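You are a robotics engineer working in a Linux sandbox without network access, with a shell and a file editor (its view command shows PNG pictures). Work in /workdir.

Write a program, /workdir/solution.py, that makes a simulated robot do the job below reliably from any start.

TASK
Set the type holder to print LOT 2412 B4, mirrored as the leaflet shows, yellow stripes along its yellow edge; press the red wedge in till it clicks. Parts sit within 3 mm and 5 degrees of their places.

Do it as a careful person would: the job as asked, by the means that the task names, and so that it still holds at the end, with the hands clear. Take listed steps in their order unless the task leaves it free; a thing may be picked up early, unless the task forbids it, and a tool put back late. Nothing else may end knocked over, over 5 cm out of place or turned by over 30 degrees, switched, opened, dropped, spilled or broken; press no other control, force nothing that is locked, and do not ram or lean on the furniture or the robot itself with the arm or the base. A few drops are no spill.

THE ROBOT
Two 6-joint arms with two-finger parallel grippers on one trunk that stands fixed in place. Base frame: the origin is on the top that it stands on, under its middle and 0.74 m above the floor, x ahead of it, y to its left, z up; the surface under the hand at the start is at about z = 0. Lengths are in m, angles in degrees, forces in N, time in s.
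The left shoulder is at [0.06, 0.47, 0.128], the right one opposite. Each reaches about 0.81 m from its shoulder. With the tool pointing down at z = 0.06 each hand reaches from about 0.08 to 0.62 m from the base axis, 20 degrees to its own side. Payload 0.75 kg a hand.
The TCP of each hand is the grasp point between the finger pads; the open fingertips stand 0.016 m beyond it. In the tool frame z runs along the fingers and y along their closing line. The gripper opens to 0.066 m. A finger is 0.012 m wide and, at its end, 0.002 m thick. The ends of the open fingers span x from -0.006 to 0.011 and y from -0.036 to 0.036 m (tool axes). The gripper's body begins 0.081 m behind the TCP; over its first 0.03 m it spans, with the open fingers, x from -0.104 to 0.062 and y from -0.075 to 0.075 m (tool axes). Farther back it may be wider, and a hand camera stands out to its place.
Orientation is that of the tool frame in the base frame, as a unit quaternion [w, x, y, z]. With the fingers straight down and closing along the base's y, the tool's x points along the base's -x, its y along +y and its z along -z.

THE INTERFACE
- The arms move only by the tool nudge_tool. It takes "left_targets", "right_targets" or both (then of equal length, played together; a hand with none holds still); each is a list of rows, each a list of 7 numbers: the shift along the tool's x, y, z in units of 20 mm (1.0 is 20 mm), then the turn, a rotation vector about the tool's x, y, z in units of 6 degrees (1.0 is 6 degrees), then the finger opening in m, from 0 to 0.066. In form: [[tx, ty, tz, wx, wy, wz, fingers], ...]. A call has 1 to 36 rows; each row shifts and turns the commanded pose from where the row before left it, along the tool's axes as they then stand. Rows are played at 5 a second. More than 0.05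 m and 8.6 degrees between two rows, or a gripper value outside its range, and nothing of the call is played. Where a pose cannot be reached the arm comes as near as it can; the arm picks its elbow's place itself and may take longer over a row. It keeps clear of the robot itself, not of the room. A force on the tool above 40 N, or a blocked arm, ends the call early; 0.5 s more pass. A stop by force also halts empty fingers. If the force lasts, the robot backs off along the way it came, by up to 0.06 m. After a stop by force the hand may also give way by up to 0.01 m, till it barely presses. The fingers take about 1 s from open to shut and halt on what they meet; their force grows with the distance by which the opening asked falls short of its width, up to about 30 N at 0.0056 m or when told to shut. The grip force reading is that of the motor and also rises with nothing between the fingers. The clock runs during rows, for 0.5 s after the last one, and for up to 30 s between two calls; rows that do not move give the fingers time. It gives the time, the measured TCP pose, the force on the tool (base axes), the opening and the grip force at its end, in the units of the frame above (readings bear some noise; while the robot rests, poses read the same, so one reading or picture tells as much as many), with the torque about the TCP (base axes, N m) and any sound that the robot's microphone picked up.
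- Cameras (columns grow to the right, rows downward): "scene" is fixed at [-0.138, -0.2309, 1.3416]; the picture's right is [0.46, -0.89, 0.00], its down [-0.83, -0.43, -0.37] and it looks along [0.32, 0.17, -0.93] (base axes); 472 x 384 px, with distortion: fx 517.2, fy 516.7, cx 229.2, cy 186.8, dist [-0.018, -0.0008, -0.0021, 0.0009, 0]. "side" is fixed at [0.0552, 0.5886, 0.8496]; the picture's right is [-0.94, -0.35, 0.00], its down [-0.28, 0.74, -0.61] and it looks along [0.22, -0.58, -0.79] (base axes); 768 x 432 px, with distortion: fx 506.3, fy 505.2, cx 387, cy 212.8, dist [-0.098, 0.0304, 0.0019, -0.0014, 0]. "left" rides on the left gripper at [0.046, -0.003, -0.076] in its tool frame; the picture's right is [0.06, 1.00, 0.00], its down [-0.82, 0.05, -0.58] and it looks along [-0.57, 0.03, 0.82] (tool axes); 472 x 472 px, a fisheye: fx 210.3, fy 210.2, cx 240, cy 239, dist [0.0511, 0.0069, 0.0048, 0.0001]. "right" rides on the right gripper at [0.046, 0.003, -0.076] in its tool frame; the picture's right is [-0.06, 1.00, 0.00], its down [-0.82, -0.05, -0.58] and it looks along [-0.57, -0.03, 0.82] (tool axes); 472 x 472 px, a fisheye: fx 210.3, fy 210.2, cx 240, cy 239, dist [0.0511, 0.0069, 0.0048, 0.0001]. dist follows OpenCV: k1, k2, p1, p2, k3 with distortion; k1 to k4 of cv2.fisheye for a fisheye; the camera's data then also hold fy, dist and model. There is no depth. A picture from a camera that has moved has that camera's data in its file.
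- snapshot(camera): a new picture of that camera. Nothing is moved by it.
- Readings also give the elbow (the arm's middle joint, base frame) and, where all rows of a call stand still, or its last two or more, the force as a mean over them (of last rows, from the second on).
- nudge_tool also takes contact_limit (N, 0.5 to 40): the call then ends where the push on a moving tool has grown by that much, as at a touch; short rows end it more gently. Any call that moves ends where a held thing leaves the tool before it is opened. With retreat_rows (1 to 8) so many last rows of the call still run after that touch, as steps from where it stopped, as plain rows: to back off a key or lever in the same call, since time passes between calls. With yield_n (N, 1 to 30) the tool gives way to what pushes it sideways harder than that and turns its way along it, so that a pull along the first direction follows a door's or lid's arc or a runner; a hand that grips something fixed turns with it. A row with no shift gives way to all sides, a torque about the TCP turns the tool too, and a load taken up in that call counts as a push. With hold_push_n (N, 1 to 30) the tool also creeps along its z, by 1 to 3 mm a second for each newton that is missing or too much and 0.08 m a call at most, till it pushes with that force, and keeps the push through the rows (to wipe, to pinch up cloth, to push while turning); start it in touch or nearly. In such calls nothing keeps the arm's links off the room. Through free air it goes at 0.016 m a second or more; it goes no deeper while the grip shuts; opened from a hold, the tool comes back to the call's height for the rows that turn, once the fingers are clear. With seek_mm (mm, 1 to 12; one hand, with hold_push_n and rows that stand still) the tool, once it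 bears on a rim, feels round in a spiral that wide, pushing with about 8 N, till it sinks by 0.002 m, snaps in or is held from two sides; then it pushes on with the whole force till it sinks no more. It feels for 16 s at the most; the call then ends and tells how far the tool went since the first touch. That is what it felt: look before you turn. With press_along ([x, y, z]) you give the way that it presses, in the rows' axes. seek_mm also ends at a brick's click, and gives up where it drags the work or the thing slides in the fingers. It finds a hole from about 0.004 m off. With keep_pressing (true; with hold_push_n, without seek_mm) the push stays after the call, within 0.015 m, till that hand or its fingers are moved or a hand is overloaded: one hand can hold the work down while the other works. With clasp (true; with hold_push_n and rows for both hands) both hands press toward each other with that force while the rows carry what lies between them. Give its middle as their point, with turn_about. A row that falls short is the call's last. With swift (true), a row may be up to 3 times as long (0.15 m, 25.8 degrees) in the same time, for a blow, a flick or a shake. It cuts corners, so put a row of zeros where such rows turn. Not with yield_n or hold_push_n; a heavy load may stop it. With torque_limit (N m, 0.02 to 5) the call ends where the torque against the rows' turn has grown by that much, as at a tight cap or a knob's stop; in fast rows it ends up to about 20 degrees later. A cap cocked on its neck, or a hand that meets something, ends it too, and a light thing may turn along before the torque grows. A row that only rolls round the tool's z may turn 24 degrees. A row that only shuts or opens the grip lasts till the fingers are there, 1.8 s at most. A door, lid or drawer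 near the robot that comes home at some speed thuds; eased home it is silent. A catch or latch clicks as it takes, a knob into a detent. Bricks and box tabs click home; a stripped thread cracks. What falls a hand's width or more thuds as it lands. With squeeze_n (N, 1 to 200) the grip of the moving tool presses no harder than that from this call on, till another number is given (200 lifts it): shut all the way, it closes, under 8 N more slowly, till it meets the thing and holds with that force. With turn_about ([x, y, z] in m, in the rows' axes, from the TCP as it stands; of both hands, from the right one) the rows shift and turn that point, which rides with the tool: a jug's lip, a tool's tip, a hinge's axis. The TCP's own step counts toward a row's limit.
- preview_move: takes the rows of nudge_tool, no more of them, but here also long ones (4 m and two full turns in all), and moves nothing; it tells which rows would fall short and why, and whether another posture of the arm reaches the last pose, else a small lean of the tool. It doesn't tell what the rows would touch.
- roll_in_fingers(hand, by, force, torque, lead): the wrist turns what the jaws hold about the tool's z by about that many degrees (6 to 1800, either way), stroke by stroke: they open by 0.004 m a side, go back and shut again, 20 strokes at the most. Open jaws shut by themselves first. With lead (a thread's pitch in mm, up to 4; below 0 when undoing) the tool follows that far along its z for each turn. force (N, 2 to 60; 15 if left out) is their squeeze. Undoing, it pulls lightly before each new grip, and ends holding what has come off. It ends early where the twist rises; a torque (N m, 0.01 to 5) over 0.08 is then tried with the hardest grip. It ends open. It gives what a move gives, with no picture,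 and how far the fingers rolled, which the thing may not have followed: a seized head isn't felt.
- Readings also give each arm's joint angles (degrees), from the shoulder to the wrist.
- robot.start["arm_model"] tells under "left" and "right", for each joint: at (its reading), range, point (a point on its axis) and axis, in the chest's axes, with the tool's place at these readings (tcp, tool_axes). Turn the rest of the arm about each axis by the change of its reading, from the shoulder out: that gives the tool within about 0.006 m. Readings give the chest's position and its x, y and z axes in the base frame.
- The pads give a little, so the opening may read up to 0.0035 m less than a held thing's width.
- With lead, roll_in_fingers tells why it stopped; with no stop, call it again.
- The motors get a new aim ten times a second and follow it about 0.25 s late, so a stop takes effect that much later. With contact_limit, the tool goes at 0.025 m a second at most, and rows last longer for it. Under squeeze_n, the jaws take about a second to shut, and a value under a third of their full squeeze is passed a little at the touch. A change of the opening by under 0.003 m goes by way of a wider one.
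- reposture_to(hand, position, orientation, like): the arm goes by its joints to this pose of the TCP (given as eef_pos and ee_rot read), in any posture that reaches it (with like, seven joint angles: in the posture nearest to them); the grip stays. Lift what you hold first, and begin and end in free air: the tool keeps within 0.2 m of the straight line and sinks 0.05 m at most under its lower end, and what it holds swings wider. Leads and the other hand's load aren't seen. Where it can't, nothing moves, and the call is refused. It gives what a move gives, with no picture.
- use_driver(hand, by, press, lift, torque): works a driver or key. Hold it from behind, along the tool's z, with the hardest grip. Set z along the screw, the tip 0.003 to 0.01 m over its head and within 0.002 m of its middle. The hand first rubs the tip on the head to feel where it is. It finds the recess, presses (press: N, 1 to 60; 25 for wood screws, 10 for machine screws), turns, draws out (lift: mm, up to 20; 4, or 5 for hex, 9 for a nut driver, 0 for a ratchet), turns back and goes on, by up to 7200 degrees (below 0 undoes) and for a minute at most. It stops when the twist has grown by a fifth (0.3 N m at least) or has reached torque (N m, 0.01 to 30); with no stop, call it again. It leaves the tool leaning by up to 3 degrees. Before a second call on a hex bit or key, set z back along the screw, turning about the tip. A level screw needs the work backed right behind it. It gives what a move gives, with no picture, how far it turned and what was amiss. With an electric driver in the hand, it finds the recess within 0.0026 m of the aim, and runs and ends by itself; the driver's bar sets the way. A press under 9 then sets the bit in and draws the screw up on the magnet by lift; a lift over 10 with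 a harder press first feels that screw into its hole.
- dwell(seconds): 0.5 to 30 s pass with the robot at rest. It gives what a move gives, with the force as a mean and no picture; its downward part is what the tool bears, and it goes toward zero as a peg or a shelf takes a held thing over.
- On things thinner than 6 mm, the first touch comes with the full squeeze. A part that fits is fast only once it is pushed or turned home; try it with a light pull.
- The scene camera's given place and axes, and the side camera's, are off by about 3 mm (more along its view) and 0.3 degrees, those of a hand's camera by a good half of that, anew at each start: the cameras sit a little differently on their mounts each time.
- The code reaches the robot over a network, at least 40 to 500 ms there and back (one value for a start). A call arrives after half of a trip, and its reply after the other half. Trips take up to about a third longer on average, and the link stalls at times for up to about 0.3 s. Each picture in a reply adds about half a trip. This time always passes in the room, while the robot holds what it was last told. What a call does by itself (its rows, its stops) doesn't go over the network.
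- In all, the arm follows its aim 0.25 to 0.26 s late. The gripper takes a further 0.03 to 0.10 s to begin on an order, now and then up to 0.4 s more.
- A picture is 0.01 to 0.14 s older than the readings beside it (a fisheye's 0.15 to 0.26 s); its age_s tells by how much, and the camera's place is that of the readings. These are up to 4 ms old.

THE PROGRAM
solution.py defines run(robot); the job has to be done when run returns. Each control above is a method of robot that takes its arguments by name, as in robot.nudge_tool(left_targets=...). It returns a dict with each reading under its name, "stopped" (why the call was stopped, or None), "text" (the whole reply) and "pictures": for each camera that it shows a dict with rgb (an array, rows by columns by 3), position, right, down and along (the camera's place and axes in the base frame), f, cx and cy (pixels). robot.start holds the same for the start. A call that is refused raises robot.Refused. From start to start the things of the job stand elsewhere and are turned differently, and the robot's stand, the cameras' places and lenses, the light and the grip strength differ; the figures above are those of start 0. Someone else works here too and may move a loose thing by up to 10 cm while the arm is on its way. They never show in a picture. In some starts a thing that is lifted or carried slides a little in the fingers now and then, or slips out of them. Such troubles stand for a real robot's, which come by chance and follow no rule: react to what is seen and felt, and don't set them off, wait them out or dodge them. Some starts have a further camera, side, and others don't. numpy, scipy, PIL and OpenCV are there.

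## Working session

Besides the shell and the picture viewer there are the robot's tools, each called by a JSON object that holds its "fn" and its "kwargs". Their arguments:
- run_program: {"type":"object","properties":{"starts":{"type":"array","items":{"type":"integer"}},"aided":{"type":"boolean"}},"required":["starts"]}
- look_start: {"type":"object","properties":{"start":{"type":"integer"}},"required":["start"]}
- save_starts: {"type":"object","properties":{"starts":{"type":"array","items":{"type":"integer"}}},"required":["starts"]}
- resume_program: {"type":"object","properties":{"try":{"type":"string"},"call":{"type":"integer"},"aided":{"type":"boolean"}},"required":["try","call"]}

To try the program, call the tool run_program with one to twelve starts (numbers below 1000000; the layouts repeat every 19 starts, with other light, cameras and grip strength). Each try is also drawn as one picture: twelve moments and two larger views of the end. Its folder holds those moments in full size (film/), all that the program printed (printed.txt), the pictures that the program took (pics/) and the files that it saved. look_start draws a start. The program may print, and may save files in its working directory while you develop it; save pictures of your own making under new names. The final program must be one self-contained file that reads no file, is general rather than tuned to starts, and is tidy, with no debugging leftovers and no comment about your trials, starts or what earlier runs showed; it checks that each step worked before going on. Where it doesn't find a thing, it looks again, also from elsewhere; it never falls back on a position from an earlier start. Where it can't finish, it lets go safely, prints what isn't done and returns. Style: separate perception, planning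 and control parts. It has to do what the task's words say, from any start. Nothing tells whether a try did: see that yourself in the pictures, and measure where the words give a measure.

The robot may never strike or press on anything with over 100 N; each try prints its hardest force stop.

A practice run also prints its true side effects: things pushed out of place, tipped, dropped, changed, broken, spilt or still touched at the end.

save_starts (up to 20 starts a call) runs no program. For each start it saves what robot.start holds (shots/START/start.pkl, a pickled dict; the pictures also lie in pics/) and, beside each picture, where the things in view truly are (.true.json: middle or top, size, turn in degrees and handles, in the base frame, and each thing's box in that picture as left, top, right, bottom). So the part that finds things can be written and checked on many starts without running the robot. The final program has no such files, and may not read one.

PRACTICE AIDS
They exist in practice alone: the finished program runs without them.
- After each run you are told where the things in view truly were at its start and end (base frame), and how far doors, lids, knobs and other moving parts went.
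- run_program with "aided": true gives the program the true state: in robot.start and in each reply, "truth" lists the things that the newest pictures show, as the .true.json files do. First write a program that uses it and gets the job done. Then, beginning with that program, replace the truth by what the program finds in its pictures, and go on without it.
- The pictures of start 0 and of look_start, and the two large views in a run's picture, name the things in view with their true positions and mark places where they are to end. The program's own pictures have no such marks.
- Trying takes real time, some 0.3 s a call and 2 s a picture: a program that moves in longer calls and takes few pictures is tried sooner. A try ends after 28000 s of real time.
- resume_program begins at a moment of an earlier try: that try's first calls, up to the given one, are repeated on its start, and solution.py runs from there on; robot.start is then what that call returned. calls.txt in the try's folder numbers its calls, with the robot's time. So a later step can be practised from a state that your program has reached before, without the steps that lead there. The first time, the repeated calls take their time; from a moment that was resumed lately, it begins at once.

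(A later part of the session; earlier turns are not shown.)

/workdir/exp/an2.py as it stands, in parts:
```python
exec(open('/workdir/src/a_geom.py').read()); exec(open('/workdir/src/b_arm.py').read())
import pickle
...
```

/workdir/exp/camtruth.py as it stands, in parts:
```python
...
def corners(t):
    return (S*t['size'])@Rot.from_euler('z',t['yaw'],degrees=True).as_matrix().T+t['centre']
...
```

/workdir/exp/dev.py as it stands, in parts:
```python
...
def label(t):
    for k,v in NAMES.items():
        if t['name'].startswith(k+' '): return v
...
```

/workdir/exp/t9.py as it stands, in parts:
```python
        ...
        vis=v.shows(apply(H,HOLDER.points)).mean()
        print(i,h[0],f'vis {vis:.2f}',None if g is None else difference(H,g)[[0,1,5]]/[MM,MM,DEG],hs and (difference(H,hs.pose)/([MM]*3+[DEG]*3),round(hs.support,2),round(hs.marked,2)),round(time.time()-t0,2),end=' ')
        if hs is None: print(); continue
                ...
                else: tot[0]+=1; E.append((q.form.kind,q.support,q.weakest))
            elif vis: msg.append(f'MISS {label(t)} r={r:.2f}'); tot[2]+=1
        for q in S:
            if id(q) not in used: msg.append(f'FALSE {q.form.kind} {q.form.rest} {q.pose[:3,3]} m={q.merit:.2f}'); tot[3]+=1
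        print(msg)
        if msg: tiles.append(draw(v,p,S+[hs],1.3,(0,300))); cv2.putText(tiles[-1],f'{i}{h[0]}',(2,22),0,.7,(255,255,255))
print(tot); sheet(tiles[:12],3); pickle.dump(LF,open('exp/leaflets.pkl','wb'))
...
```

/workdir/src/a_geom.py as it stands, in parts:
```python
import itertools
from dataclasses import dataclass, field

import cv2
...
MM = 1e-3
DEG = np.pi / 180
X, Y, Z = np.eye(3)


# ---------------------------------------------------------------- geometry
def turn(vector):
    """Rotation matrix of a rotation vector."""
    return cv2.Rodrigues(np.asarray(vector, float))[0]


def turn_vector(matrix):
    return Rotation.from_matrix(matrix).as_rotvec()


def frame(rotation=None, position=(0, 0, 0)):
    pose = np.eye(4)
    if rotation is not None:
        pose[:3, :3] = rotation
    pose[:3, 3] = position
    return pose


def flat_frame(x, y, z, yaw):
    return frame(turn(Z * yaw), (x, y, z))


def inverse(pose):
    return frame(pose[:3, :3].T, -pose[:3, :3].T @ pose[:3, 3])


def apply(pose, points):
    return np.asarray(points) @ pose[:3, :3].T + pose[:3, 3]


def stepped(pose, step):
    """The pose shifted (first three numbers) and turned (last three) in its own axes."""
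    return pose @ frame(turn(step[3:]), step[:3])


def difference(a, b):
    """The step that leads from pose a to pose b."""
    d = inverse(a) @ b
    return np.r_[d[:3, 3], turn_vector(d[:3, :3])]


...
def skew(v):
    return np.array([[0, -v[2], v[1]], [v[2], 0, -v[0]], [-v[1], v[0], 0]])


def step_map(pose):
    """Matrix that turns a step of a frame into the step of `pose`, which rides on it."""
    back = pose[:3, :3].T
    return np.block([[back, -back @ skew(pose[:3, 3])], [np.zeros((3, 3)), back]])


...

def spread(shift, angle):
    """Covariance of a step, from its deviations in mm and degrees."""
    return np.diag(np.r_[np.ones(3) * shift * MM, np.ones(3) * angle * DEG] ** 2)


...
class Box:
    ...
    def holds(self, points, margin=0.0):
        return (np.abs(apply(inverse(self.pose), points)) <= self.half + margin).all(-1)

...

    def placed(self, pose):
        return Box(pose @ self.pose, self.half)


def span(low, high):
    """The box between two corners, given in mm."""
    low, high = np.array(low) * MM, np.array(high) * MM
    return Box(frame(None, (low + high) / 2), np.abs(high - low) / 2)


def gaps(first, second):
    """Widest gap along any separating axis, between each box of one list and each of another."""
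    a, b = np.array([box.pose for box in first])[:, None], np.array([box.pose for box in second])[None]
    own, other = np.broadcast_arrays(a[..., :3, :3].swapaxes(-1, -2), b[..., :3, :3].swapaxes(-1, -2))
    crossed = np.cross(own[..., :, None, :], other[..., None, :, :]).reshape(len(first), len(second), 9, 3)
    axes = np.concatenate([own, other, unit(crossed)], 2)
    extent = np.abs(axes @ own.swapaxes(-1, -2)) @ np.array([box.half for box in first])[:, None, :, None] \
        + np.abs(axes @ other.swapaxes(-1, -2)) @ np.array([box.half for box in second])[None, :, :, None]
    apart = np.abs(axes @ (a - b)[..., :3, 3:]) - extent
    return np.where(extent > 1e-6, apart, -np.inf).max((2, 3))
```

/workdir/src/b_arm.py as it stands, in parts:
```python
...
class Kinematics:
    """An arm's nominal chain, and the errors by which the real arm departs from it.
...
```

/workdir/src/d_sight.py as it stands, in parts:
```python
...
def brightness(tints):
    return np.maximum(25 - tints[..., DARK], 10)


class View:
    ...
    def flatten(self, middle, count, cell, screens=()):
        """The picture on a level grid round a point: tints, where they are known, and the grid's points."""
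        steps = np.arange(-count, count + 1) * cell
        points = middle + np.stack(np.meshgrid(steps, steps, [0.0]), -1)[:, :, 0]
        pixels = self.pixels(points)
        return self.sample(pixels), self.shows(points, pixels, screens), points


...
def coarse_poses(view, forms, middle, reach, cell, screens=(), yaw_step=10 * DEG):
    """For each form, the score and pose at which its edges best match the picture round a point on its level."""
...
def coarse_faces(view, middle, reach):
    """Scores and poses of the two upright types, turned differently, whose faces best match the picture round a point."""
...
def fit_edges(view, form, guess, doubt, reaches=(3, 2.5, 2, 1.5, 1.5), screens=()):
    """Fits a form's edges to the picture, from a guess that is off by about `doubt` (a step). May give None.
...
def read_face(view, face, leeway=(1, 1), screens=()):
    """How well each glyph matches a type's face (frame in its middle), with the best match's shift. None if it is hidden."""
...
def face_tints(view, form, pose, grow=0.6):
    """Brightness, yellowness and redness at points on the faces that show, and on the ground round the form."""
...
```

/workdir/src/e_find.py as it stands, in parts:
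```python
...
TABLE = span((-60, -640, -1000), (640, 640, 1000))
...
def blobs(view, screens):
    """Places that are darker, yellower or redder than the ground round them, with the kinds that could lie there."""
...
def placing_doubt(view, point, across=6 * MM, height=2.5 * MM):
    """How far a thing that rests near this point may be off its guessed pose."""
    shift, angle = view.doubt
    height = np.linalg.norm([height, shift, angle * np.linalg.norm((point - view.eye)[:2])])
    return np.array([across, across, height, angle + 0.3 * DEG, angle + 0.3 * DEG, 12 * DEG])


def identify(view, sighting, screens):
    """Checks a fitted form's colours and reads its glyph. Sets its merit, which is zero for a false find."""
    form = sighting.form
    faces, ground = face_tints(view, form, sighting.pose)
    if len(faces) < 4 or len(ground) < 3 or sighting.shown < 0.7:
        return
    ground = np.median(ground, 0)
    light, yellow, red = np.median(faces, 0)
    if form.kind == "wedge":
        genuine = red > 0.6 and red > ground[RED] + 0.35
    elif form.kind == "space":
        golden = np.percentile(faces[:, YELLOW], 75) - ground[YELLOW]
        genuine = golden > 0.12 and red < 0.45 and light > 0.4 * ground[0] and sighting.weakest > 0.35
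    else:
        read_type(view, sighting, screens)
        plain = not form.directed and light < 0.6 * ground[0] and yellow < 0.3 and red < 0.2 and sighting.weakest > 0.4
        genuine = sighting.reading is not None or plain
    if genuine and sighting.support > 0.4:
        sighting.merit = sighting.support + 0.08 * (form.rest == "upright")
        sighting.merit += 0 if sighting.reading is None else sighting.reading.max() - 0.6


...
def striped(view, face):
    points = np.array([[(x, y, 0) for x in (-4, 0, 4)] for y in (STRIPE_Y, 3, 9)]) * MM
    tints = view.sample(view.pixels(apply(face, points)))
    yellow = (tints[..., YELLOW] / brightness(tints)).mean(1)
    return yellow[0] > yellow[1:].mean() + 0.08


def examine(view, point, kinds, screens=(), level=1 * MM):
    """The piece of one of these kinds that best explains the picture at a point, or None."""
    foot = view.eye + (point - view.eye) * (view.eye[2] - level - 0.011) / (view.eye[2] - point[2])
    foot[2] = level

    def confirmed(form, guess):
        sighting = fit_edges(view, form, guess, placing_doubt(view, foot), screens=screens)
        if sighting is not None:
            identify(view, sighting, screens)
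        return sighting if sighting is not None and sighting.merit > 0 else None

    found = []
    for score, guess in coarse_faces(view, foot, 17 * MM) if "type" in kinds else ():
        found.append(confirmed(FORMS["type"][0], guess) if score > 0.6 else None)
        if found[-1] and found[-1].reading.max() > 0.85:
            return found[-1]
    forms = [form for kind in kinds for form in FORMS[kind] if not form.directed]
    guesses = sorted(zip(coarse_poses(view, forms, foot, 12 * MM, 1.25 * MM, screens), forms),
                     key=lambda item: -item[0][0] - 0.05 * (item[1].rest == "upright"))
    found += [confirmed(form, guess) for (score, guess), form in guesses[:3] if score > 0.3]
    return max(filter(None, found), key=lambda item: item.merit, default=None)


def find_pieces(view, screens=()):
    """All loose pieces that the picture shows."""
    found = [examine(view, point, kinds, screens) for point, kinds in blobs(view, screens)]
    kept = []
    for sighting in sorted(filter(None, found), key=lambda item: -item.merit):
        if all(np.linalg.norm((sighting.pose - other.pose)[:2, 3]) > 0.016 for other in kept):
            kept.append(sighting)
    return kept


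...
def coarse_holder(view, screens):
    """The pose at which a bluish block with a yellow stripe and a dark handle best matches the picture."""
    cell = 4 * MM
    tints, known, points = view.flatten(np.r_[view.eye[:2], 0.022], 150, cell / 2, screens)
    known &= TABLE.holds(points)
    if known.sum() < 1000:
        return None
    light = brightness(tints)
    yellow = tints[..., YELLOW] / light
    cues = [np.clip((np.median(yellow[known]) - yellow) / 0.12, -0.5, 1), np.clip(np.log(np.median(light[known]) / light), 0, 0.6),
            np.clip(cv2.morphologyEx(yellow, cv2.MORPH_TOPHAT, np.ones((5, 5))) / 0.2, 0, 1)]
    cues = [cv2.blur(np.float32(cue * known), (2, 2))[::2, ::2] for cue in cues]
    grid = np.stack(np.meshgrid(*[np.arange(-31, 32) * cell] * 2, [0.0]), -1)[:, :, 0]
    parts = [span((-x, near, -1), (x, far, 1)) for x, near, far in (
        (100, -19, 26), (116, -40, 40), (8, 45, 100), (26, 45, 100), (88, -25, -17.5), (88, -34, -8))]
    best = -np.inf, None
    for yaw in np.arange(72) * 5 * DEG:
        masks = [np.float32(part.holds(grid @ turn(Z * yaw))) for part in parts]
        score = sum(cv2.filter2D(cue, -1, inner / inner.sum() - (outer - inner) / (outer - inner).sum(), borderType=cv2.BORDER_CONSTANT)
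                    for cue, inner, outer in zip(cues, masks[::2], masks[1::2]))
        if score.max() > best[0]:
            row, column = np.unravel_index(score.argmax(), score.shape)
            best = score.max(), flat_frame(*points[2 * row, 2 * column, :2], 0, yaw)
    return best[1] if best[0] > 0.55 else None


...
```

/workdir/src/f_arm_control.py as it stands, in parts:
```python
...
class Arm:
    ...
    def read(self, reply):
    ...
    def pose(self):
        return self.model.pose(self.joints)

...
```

View /workdir/v/a.png

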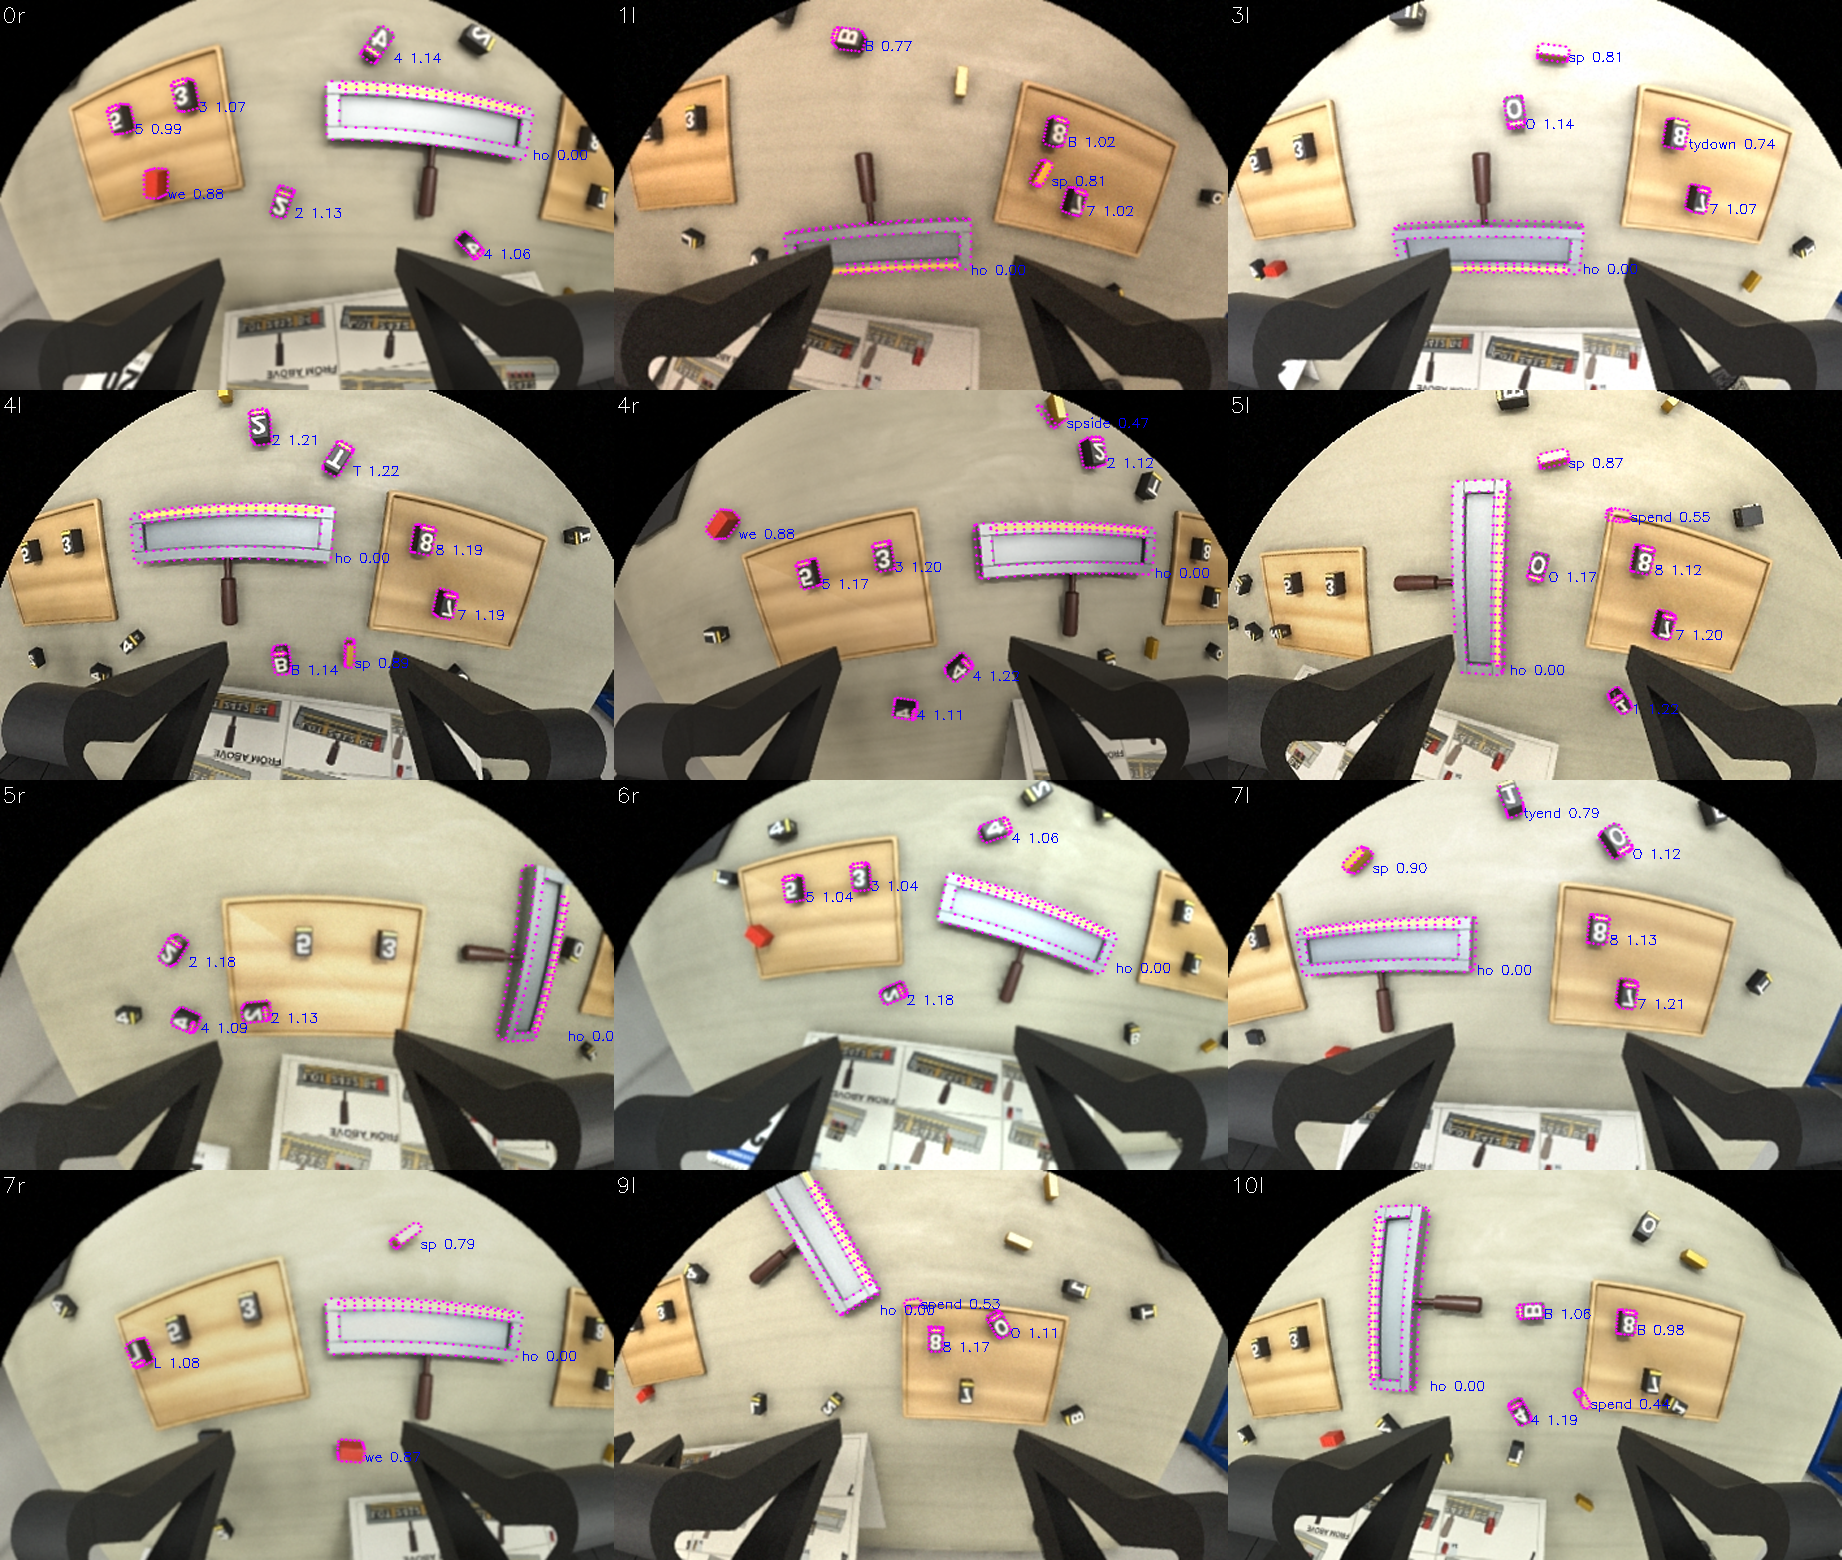

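```bash
cd /workdir; python3 - <<'E'
s=open('/workdir/exp/t9.py').read()
s=s.replace("            elif vis: msg.append","""            if vis and (not m or g!=label(t)):
                B=blobs(v,sc); b=min(B,key=lambda b:np.linalg.norm(b[0]-c)); k='type' if len(label(t))==1 else label(t); q=fit_edges(v,FORMS[k][0],T,placing_doubt(v,c),screens=sc); F=q.pose@frame(None,2*q.form.middle); fc,gr=face_tints(v,q.form,q.pose)
                rd=read_face(v,F); print('\\n   ',label(t),'blob',round(np.linalg.norm(b[0]-c)*1000),b[1],'face',[(round(a,2),round(difference(T,g)[5]/DEG)) for a,g in coarse_faces(v,T[:3,3],.017)],'sup',round(q.support,2),round(q.weakest,2),'read',rd and rd[0].max().round(2),striped(v,F),np.median(fc,0),np.percentile(fc[:,1],75).round(2),np.median(gr,0))
            if m: pass
            elif vis: msg.append""").replace("print(i,h[0],f'vis","(print(i,h[0],end=' ') or (lambda *a,**k:0))(i,h[0],f'vis").replace("        print(msg)\n","")
open('/workdir/exp/t10.py','w').write(s)
E
python3 exp/t10.py
```

```text
0 l 
0 r 1 l 
    space blob 10 ['type', 'space'] face [(np.float32(0.61), -92), (np.float32(0.6), 78)] sup 0.62 0.08 read 0.7 False [187.48   0.25   0.11] 0.27 [202.15   0.2    0.12]
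1 r 2 l 2 r 3 l 3 r 
4 l 4 r 5 l 5 r 
    5 blob 5 ['type'] face [(np.float32(0.44), -117), (np.float32(0.37), 3)] sup 0.26 0.0 read 0.27 False [186.41   0.24   0.09] 0.26 [225.53   0.28   0.1 ]

    3 blob 6 ['type'] face [(np.float32(0.47), -147), (np.float32(0.38), -87)] sup 0.3 0.16 read 0.34 False [155.15   0.23   0.11] 0.27 [234.3    0.27   0.08]
6 l 6 r 7 l 7 r 
    3 blob 10 ['type'] face [(np.float32(0.48), -124), (np.float32(0.43), 176)] sup 0.55 0.42 read 0.97 True [179.27   0.06   0.  ] 0.14 [222.35   0.28   0.08]
8 l 8 r 9 l 9 r 
10 l 10 r 
    3 blob 12 ['type'] face [(np.float32(0.44), 20), (np.float32(0.43), -130)] sup 0.34 0.03 read 0.72 True [244.48  -0.    -0.01] 0.0 [252.55   0.22   0.07]

    5 blob 12 ['type'] face [(np.float32(0.58), 10), (np.float32(0.41), 60)] sup 0.24 0.08 read 0.23 False [178.75   0.16   0.07] 0.22 [250.13   0.24   0.07]
11 l 11 r 12 l 12 r 13 l 
    O blob 8 ['type'] face [(np.float32(0.8), 7), (np.float32(0.56), 57)] sup 0.27 0.0 read 0.03 False [150.09   0.09   0.01] 0.1 [238.01   0.09   0.  ]

    T blob 6 ['type'] face [(np.float32(0.79), -4), (np.float32(0.58), 46)] sup 0.15 0.0 read 0.3 False [224.41   0.08   0.  ] 0.08 [223.76   0.09   0.  ]

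    space blob 10 ['type', 'space'] face [(np.float32(0.62), 96), (np.float32(0.55), 26)] sup 0.33 0.13 read 0.11 False [210.9    0.09   0.  ] 0.09 [229.18   0.09   0.  ]
13 r 14 l 
    O blob 16 ['type'] face [(np.float32(0.3), 55), (np.float32(0.3), -25)] sup 0.23 0.05 read 0.4 False [127.25  -0.05  -0.03] 0.03 [228.82   0.09  -0.01]
14 r 
    5 blob 11 ['type'] face [(np.float32(0.49), -120), (np.float32(0.47), 0)] sup 0.25 0.04 read 0.31 True [184.06   0.08  -0.02] 0.18 [243.32   0.21   0.05]

    3 blob 9 ['type'] face [(np.float32(0.55), 180), (np.float32(0.53), -130)] sup 0.3 0.04 read 0.38 True [172.85   0.03  -0.02] 0.18 [251.22   0.17   0.03]
15 l 15 r 16 l 16 r 17 l 
17 r 18 l 
    8 blob 17 ['type'] face [(np.float32(0.4), -71), (np.float32(0.37), -151)] sup 0.51 0.36 read 0.94 True [204.49   0.05   0.02] 0.15 [215.33   0.29   0.15]
18 r [100, 4, 11, 25]
type [[0.48 0.61 0.7 ]
 [0.26 0.4  0.55]]
space [[0.59 0.65 0.73]
 [0.43 0.46 0.6 ]]
wedge [[0.79 0.8  0.81]
 [0.69 0.71 0.76]]
```

```bash
cd /workdir; python3 - <<'E'
s=open('src/a_geom.py').read()
s=s.replace('''    return Rotation.from_matrix(matrix).as_rotvec()
''','''    """Rotation vector of a rotation matrix."""
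    (a, b, c), (d, e, f), (g, h, i) = matrix.tolist()
    sine, cosine = math.hypot(h - f, c - g, d - b) / 2, (a + e + i - 1) / 2
    if cosine < -0.9:
        return Rotation.from_matrix(matrix).as_rotvec()
    return np.array([h - f, c - g, d - b]) * (math.atan2(sine, cosine) / max(2 * sine, 1e-12))
''').replace("import itertools\n","import itertools\nimport math\n").replace("    pose = np.eye(4)\n","    pose = IDENTITY.copy()\n").replace("X, Y, Z = np.eye(3)\n","X, Y, Z = np.eye(3)\nIDENTITY = np.eye(4)\n")
s=s.replace('''    back = pose[:3, :3].T
    return np.block([[back, -back @ skew(pose[:3, 3])], [np.zeros((3, 3)), back]])
''','''    matrix = np.zeros((6, 6))
    matrix[:3, :3] = matrix[3:, 3:] = pose[:3, :3].T
    matrix[:3, 3:] = -pose[:3, :3].T @ skew(pose[:3, 3])
    return matrix
''').replace("np.r_[d[:3, 3], turn_vector(d[:3, :3])]","np.concatenate([d[:3, 3], turn_vector(d[:3, :3])])")
s=s.replace('''def spread(''','''def apart(a, b):
    """Level distance between two poses."""
    return math.hypot(a[0, 3] - b[0, 3], a[1, 3] - b[1, 3])


def spread(''')
s=s.replace('''    def placed(self, pose):''','''    def corners(self):
        return apply(self.pose, np.array(list(itertools.product((-1, 1), repeat=3))) * self.half)

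    def placed(self, pose):''').replace("    apart = np.abs(axes @ (a - b)[..., :3, 3:]) - extent\n    return np.where(extent > 1e-6, apart, -np.inf)","    gap = np.abs(axes @ (a - b)[..., :3, 3:]) - extent\n    return np.where(extent > 1e-6, gap, -np.inf)")
open('src/a_geom.py','w').write(s)

s=open('src/e_find.py').read()
a=s.index("    forms = [form for kind in kinds"); b=s.index("    return max(filter(None, found)")
s=s[:a]+'''    forms = [form for kind in kinds for form in FORMS[kind]]
    guesses = sorted(zip(coarse_poses(view, forms, foot, 12 * MM, 1.25 * MM, screens), forms),
                     key=lambda item: -item[0][0] - 0.05 * (item[1].rest == "upright"))
    for (score, guess), form in guesses[:3]:
        for yaw in (0, np.pi)[:(score > 0.3) * (1 + form.directed)]:
            found.append(confirmed(form, guess @ flat_frame(0, 0, 0, yaw)))
'''+s[b:]
s=s.replace('''        genuine = golden > 0.12 and red < 0.45 and light > 0.4 * ground[0] and sighting.weakest > 0.35
''','''        shiny = golden > 0.12 or golden > 0 and faces[:, 0].max() > 1.1 * ground[0]
        genuine = shiny and red < 0.45 and light > 0.4 * ground[0] and sighting.weakest > 0.35 and sighting.support > 0.57
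''')
s=s.replace("np.linalg.norm((sighting.pose - other.pose)[:2, 3]) > 0.016","apart(sighting.pose, other.pose) > 0.016")
s=s.replace('''        masks = [np.float32(part.holds(grid @ turn(Z * yaw))) for part in parts]
''','''        x, y = np.moveaxis(grid @ turn(Z * yaw)[:2, :2], -1, 0)
        masks = [np.float32((np.abs(x) < half) & (y > near) & (y < far)) for half, near, far in parts]
''').replace('''    grid = np.stack(np.meshgrid(*[np.arange(-31, 32) * cell] * 2, [0.0]), -1)[:, :, 0]
    parts = [span((-x, near, -1), (x, far, 1)) for x, near, far in (
        (100, -19, 26), (116, -40, 40), (8, 45, 100), (26, 45, 100), (88, -25, -17.5), (88, -34, -8))]
''','''    grid = np.dstack(np.meshgrid(*[np.arange(-31, 32) * cell / MM] * 2))
    parts = (100, -19, 26), (116, -40, 40), (8, 45, 100), (26, 45, 100), (88, -25, -17.5), (88, -34, -8)
''')
s+='''

def find_trays(views, screens):
    """Boxes round the large patches that are more orange than the table."""
    cell, middle = 3 * MM, np.array([0.29, 0, 0.008])
    total, count = 0, 1e-6
    for view in views:
        tints, known, points = view.flatten(middle, 190, cell, screens)
        distance = np.linalg.norm(points - view.eye, axis=-1)
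        known &= TABLE.holds(points) & (distance < 0.5)
        if known.any():
            orange = tints[..., 1:].sum(-1) / brightness(tints)
            weight = known / distance ** 3
            total, count = total + weight * (orange - np.percentile(orange[known], 35)), count + weight
    orange = np.float32(total / count)
    mask = np.uint8(orange > max(0.05, 0.45 * np.percentile(orange[count > 1], 96)))
    mask = cv2.morphologyEx(cv2.morphologyEx(mask, cv2.MORPH_CLOSE, np.ones((3, 3))), cv2.MORPH_OPEN, np.ones((7, 7)))
    trays = []
    for contour in cv2.findContours(mask, cv2.RETR_EXTERNAL, cv2.CHAIN_APPROX_SIMPLE)[0]:
        centre, size, angle = cv2.minAreaRect(contour)
        if min(size) * cell > 0.08:
            pose = flat_frame(*middle[:2] + (np.array(centre) - 190) * cell, 0.005, angle * DEG)
            trays.append(Box(pose, np.r_[(np.array(size) + 1) * cell / 2, 0.005]))
    return trays
'''
open('src/e_find.py','w').write(s)
E
cat > src/ee_map.py <<'E'


# ---------------------------------------------------------------- perception: map and calibration

LEVEL = [0, 1, 2, 5]


@dataclass(eq=False)
class Thing:
    """Something that rests level. `pose` is the mean of all pictures, `latest` what the newest one says."""
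    form: Form
    pose: np.ndarray
    anchor: np.ndarray
    doubt: np.ndarray
    latest: np.ndarray
    reading: np.ndarray = None
    clarity: float = 0.0
    nearest: float = np.inf
    misses: int = 0

    @property
    def label(self):
        if self.form.kind != "type":
            return self.form.kind
        return None if self.reading is None else GLYPHS[self.reading.argmax()]

    @property
    def box(self):
        return self.form.box(self.latest)


@dataclass(eq=False)
class Look:
    """A hand camera's picture in the calibration. `slip` is what the arm's model leaves unexplained."""
    model: Kinematics
    joints: np.ndarray
    slip: np.ndarray = field(default_factory=lambda: np.zeros(6))
    ties: list = field(default_factory=list)

    def camera(self):
        return stepped(self.model.camera(self.joints)[0], self.slip)


class Calibration:
    """Finds the arms' errors and the things' places that best agree with all pictures."""

    SLIP = spread(0.4, 0.12)

    def __init__(self, models):
        self.looks = []
        self.index = {model: np.arange(18) + 18 * k for k, model in enumerate(models)}
        self.models = models
        self.covariance = np.diag(np.tile(Kinematics.ERROR_SPREAD, len(models)) ** 2)

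    def doubt(self, look):
        """Deviation of the camera's place and of its angle, as the model tells them."""
        slope, index = look.model.camera(look.joints)[1], self.index[look.model]
        variance = np.diag(slope @ self.covariance[np.ix_(index, index)] @ slope.T + self.SLIP)
        return np.sqrt(variance[:3].mean()), np.sqrt(variance[3:].mean())

    @staticmethod
    def noise(sighting):
        floor = spread(0.15, 0.1) if sighting.form is HOLDER else spread(0.2 + 1.5 * sighting.distance, 1)
        return np.linalg.inv(sighting.weight) + floor

    def agrees(self, look, thing, sighting):
        """Whether a sighting can be of this thing, unmoved."""
        if thing not in self.index:
            return True
        camera, slope = look.model.camera(look.joints)
        relative = inverse(camera) @ thing.pose
        miss, lever = difference(sighting.seen, relative), -step_map(relative)
        rows, index = np.hstack([lever @ slope, np.eye(6)[:, LEVEL]]), np.r_[self.index[look.model], self.index[thing]]
        scatter = rows @ self.covariance[np.ix_(index, index)] @ rows.T + lever @ self.SLIP @ lever.T + self.noise(sighting)
        scatter += spread(0.6, 0.5) if thing.form is HOLDER else spread(1.2, 2.5)
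        return miss @ np.linalg.solve(scatter, miss) < 25

    def tie(self, look, thing, sighting):
        if not look.ties:
            self.looks.append(look)
        look.ties.append([thing, sighting.seen, np.linalg.inv(self.noise(sighting)), True])

    def solve(self, rounds):
        things = list(dict.fromkeys(tie[0] for look in self.looks for tie in look.ties))
        size = 18 * len(self.models)
        for items, count in (things, 4), (self.looks, 6):
            self.index.update({item: size + count * k + np.arange(count) for k, item in enumerate(items)})
            size += count * len(items)
        for _ in range(rounds):
            matrix, pull = self.equations(things, size)
            step = -np.linalg.solve(matrix, pull)
            for model in self.models:
                model.errors = model.errors + step[self.index[model]]
            for look in self.looks:
                look.slip = look.slip + step[self.index[look]]
            for thing in things:
                thing.pose = stepped(thing.pose, np.eye(6)[:, LEVEL] @ step[self.index[thing]])
        self.covariance = np.linalg.inv(matrix)

    def equations(self, things, size):
        """Normal equations. A tie counts less the worse it fits, but in full the first time."""
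        matrix, pull = np.zeros((size, size)), np.zeros(size)
        priors = [(model, model.errors, Kinematics.ERROR_SPREAD ** 2) for model in self.models]
        priors += [(look, look.slip, np.diag(self.SLIP)) for look in self.looks]
        priors += [(thing, difference(thing.anchor, thing.pose)[LEVEL], thing.doubt ** 2) for thing in things]
        for item, miss, variance in priors:
            matrix[self.index[item], self.index[item]] = 1 / variance
            pull[self.index[item]] = miss / variance
        for look in self.looks:
            camera, slope = look.model.camera(look.joints)
            back, slope = inverse(stepped(camera, look.slip)), np.hstack([slope, np.eye(6)])
            for tie in look.ties:
                thing, seen, weight, fresh = tie
                relative = back @ thing.pose
                miss = difference(seen, relative)
                weight, tie[3] = weight if fresh else weight / (1 + miss @ weight @ miss / 12), False
                rows = np.hstack([-step_map(relative) @ slope, np.eye(6)[:, LEVEL]])
                index = np.concatenate([self.index[look.model], self.index[look], self.index[thing]])
                matrix[index[:, None], index] += rows.T @ weight @ rows
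                pull[index] += rows.T @ weight @ miss
        return matrix, pull


def levelled(sighting, camera, near, doubt):
    """The pose at the height of `near` and without tilt that best agrees with a sighting."""
    free = [0, 1, 5]
    miss = difference(camera @ sighting.seen, near)
    matrix = sighting.weight[np.ix_(free, free)] + np.diag(1 / doubt[[0, 1, 3]] ** 2)
    x, y, yaw = -np.linalg.solve(matrix, (sighting.weight @ miss)[free])
    return near @ flat_frame(x, y, 0, yaw)
E
python3 exp/t9.py | tail -8; python3 exp/t1.py | grep -v "^[0-9]"
```

```text
18 r vis 1.00 [10.28 15.92 -5.  ] (array([ 9.13, 15.7 , -0.38,  2.02, -1.77, -2.93]), np.float64(0.65), np.float64(0.63)) 1.23 []
[99, 5, 11, 22]
type [[0.48 0.61 0.69]
 [0.26 0.4  0.55]]
space [[0.59 0.67 0.72]
 [0.42 0.46 0.62]]
wedge [[0.79 0.8  0.8 ]
 [0.69 0.71 0.74]]
[169, 13, 3, 2] 0.9486883759498597
type 0.17 15 mean [-0.3   0.04 -0.43  0.07  0.75  0.64  0.66  0.95] sd [0.51 0.37 0.95 0.47] min [0.67 0.39 0.41 0.89]
type 0.27 54 mean [-0.16  0.28 -1.54  0.31  0.7   0.49  0.67  0.92] sd [1.15 1.28 1.84 1.37] min [0.57 0.16 0.43 0.74]
type 0.4 72 mean [ 0.28 -0.21 -1.01  0.44  0.69  0.48  0.68  0.91] sd [1.32 0.81 2.04 1.86] min [0.6  0.16 0.38 0.74]
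space 0.17 2 mean [ 0.33 -0.07 -0.24 -0.46  0.85  0.81  0.    0.  ] sd [0.19 0.25 0.15 0.12] min [0.81 0.75 0.   0.  ]
space 0.27 5 mean [ 0.47  0.23  0.58 -0.42  0.77  0.72  0.    0.  ] sd [0.32 1.46 0.62 0.48] min [0.67 0.58 0.   0.  ]
space 0.4 12 mean [ 0.24  0.18  0.44 -0.49  0.76  0.66  0.    0.  ] sd [0.81 1.83 0.75 1.84] min [0.71 0.5  0.   0.  ]
wedge 0.27 2 mean [-0.55  0.56 -4.07  0.64  0.77  0.6   0.    0.  ] sd [0.43 0.94 0.32 0.3 ] min [0.73 0.45 0.   0.  ]
wedge 0.4 7 mean [ 0.38  0.77 -4.14  0.19  0.74  0.62  0.    0.  ] sd [3.09 0.87 0.13 1.31] min [0.7 0.5 0.  0. ]
```

```bash
cd /workdir; ls -la . src exp runs; wc -l src/*
```

```text
.:
total 52
drwxr-xr-x  9 agent agent 4096 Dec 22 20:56 .
drwxr-xr-x 22 root  root  4096 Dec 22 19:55 ..
drwxr-xr-x  3 agent agent 4096 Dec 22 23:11 exp
-rw-r--r--  1 agent agent  512 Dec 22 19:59 mont.py
drwxr-xr-x  2 agent agent 4096 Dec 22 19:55 pics
drwxr-xr-x  9 agent agent 4096 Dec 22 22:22 runs
drwxr-xr-x 21 agent agent 4096 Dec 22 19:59 shots
-rw-r--r--  1 agent agent 1713 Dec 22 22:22 solution.py
drwxr-xr-x  2 agent agent 4096 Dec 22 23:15 src
drwxr-xr-x  3 agent agent 4096 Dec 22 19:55 start0
-rw-r--r--  1 agent agent  241 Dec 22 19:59 up.py
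drwxr-xr-x  2 agent agent 4096 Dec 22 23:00 v

exp:
total 75636
drwxr-xr-x 3 agent agent     4096 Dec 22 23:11 .
drwxr-xr-x 9 agent agent     4096 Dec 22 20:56 ..
drwxr-xr-x 2 agent agent     4096 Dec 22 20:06 __pycache__
-rw-r--r-- 1 agent agent      796 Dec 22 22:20 an1.py
-rw-r--r-- 1 agent agent      782 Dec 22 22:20 an2.py
-rw-r--r-- 1 agent agent     2466 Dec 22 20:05 arm.py
-rw-r--r-- 1 agent agent     6690 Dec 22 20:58 ba.py
-rw-r--r-- 1 agent agent     1002 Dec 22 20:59 ba2.py
-rw-r--r-- 1 agent agent    55551 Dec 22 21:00 ba_005_start0.pkl
-rw-r--r-- 1 agent agent     2355 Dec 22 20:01 base.py
-rw-r--r-- 1 agent agent     2225 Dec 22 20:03 camtruth.py
-rw-r--r-- 1 agent agent      983 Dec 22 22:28 crops.py
-rw-r--r-- 1 agent agent 70718303 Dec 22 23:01 d005.pkl
-rw-r--r-- 1 agent agent     2474 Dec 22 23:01 dev.py
-rw-r--r-- 1 agent agent     3899 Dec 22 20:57 eng.py
-rw-r--r-- 1 agent agent      485 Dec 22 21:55 err0.pkl
-rw-r--r-- 1 agent agent     3032 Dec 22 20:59 errmodel.py
-rw-r--r-- 1 agent agent      973 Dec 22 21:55 fit0.py
-rw-r--r-- 1 agent agent  6522353 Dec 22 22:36 glyph_means.pkl
-rw-r--r-- 1 agent agent      968 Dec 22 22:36 glyphs.py
-rw-r--r-- 1 agent agent     1481 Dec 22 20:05 kin.py
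-rw-r--r-- 1 agent agent      676 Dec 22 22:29 lay.py
-rw-r--r-- 1 agent agent     3200 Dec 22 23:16 leaflets.pkl
-rw-r--r-- 1 agent agent      638 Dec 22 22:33 lst.py
-rw-r--r-- 1 agent agent     1121 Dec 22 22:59 mkglyph.py
-rw-r--r-- 1 agent agent      418 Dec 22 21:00 rectify.py
-rw-r--r-- 1 agent agent     1935 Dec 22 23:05 t1.py
-rw-r--r-- 1 agent agent     3025 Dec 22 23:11 t10.py
-rw-r--r-- 1 agent agent     1083 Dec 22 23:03 t2.py
-rw-r--r-- 1 agent agent     1152 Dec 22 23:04 t3.py
-rw-r--r-- 1 agent agent     1882 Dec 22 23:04 t4.py
-rw-r--r-- 1 agent agent      651 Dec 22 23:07 t5.py
-rw-r--r-- 1 agent agent      838 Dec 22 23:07 t6.py
-rw-r--r-- 1 agent agent      989 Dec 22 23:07 t7.py
-rw-r--r-- 1 agent agent     1870 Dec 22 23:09 t8.py
-rw-r--r-- 1 agent agent     2325 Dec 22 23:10 t9.py
-rw-r--r-- 1 agent agent     3162 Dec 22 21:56 x1.py
-rw-r--r-- 1 agent agent     1703 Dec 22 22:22 x2.py

runs:
total 36
drwxr-xr-x 9 agent agent 4096 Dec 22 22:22 .
drwxr-xr-x 9 agent agent 4096 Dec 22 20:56 ..
drwxr-xr-x 3 agent agent 4096 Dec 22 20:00 002_start5
drwxr-xr-x 4 agent agent 4096 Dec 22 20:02 003_start0
drwxr-xr-x 4 agent agent 4096 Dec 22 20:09 004_start0
drwxr-xr-x 4 agent agent 4096 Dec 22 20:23 005_start0
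drwxr-xr-x 4 agent agent 4096 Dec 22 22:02 006_start0
drwxr-xr-x 4 agent agent 4096 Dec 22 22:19 007_start0
drwxr-xr-x 4 agent agent 4096 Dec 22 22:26 008_start0

src:
total 80
drwxr-xr-x 2 agent agent  4096 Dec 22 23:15 .
drwxr-xr-x 9 agent agent  4096 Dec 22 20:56 ..
-rw-r--r-- 1 agent agent  4483 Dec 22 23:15 a_geom.py
-rw-r--r-- 1 agent agent  4866 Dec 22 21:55 b_arm.py
-rw-r--r-- 1 agent agent  8318 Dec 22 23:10 c_looks.py
-rw-r--r-- 1 agent agent 13656 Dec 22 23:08 d_sight.py
-rw-r--r-- 1 agent agent 11790 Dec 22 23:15 e_find.py
-rw-r--r-- 1 agent agent  5791 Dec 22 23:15 ee_map.py
-rw-r--r-- 1 agent agent  4494 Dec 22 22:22 f_arm_control.py
  141 src/a_geom.py
   98 src/b_arm.py
  152 src/c_looks.py
  238 src/d_sight.py
  227 src/e_find.py
  130 src/ee_map.py
   90 src/f_arm_control.py
 1076 total
```

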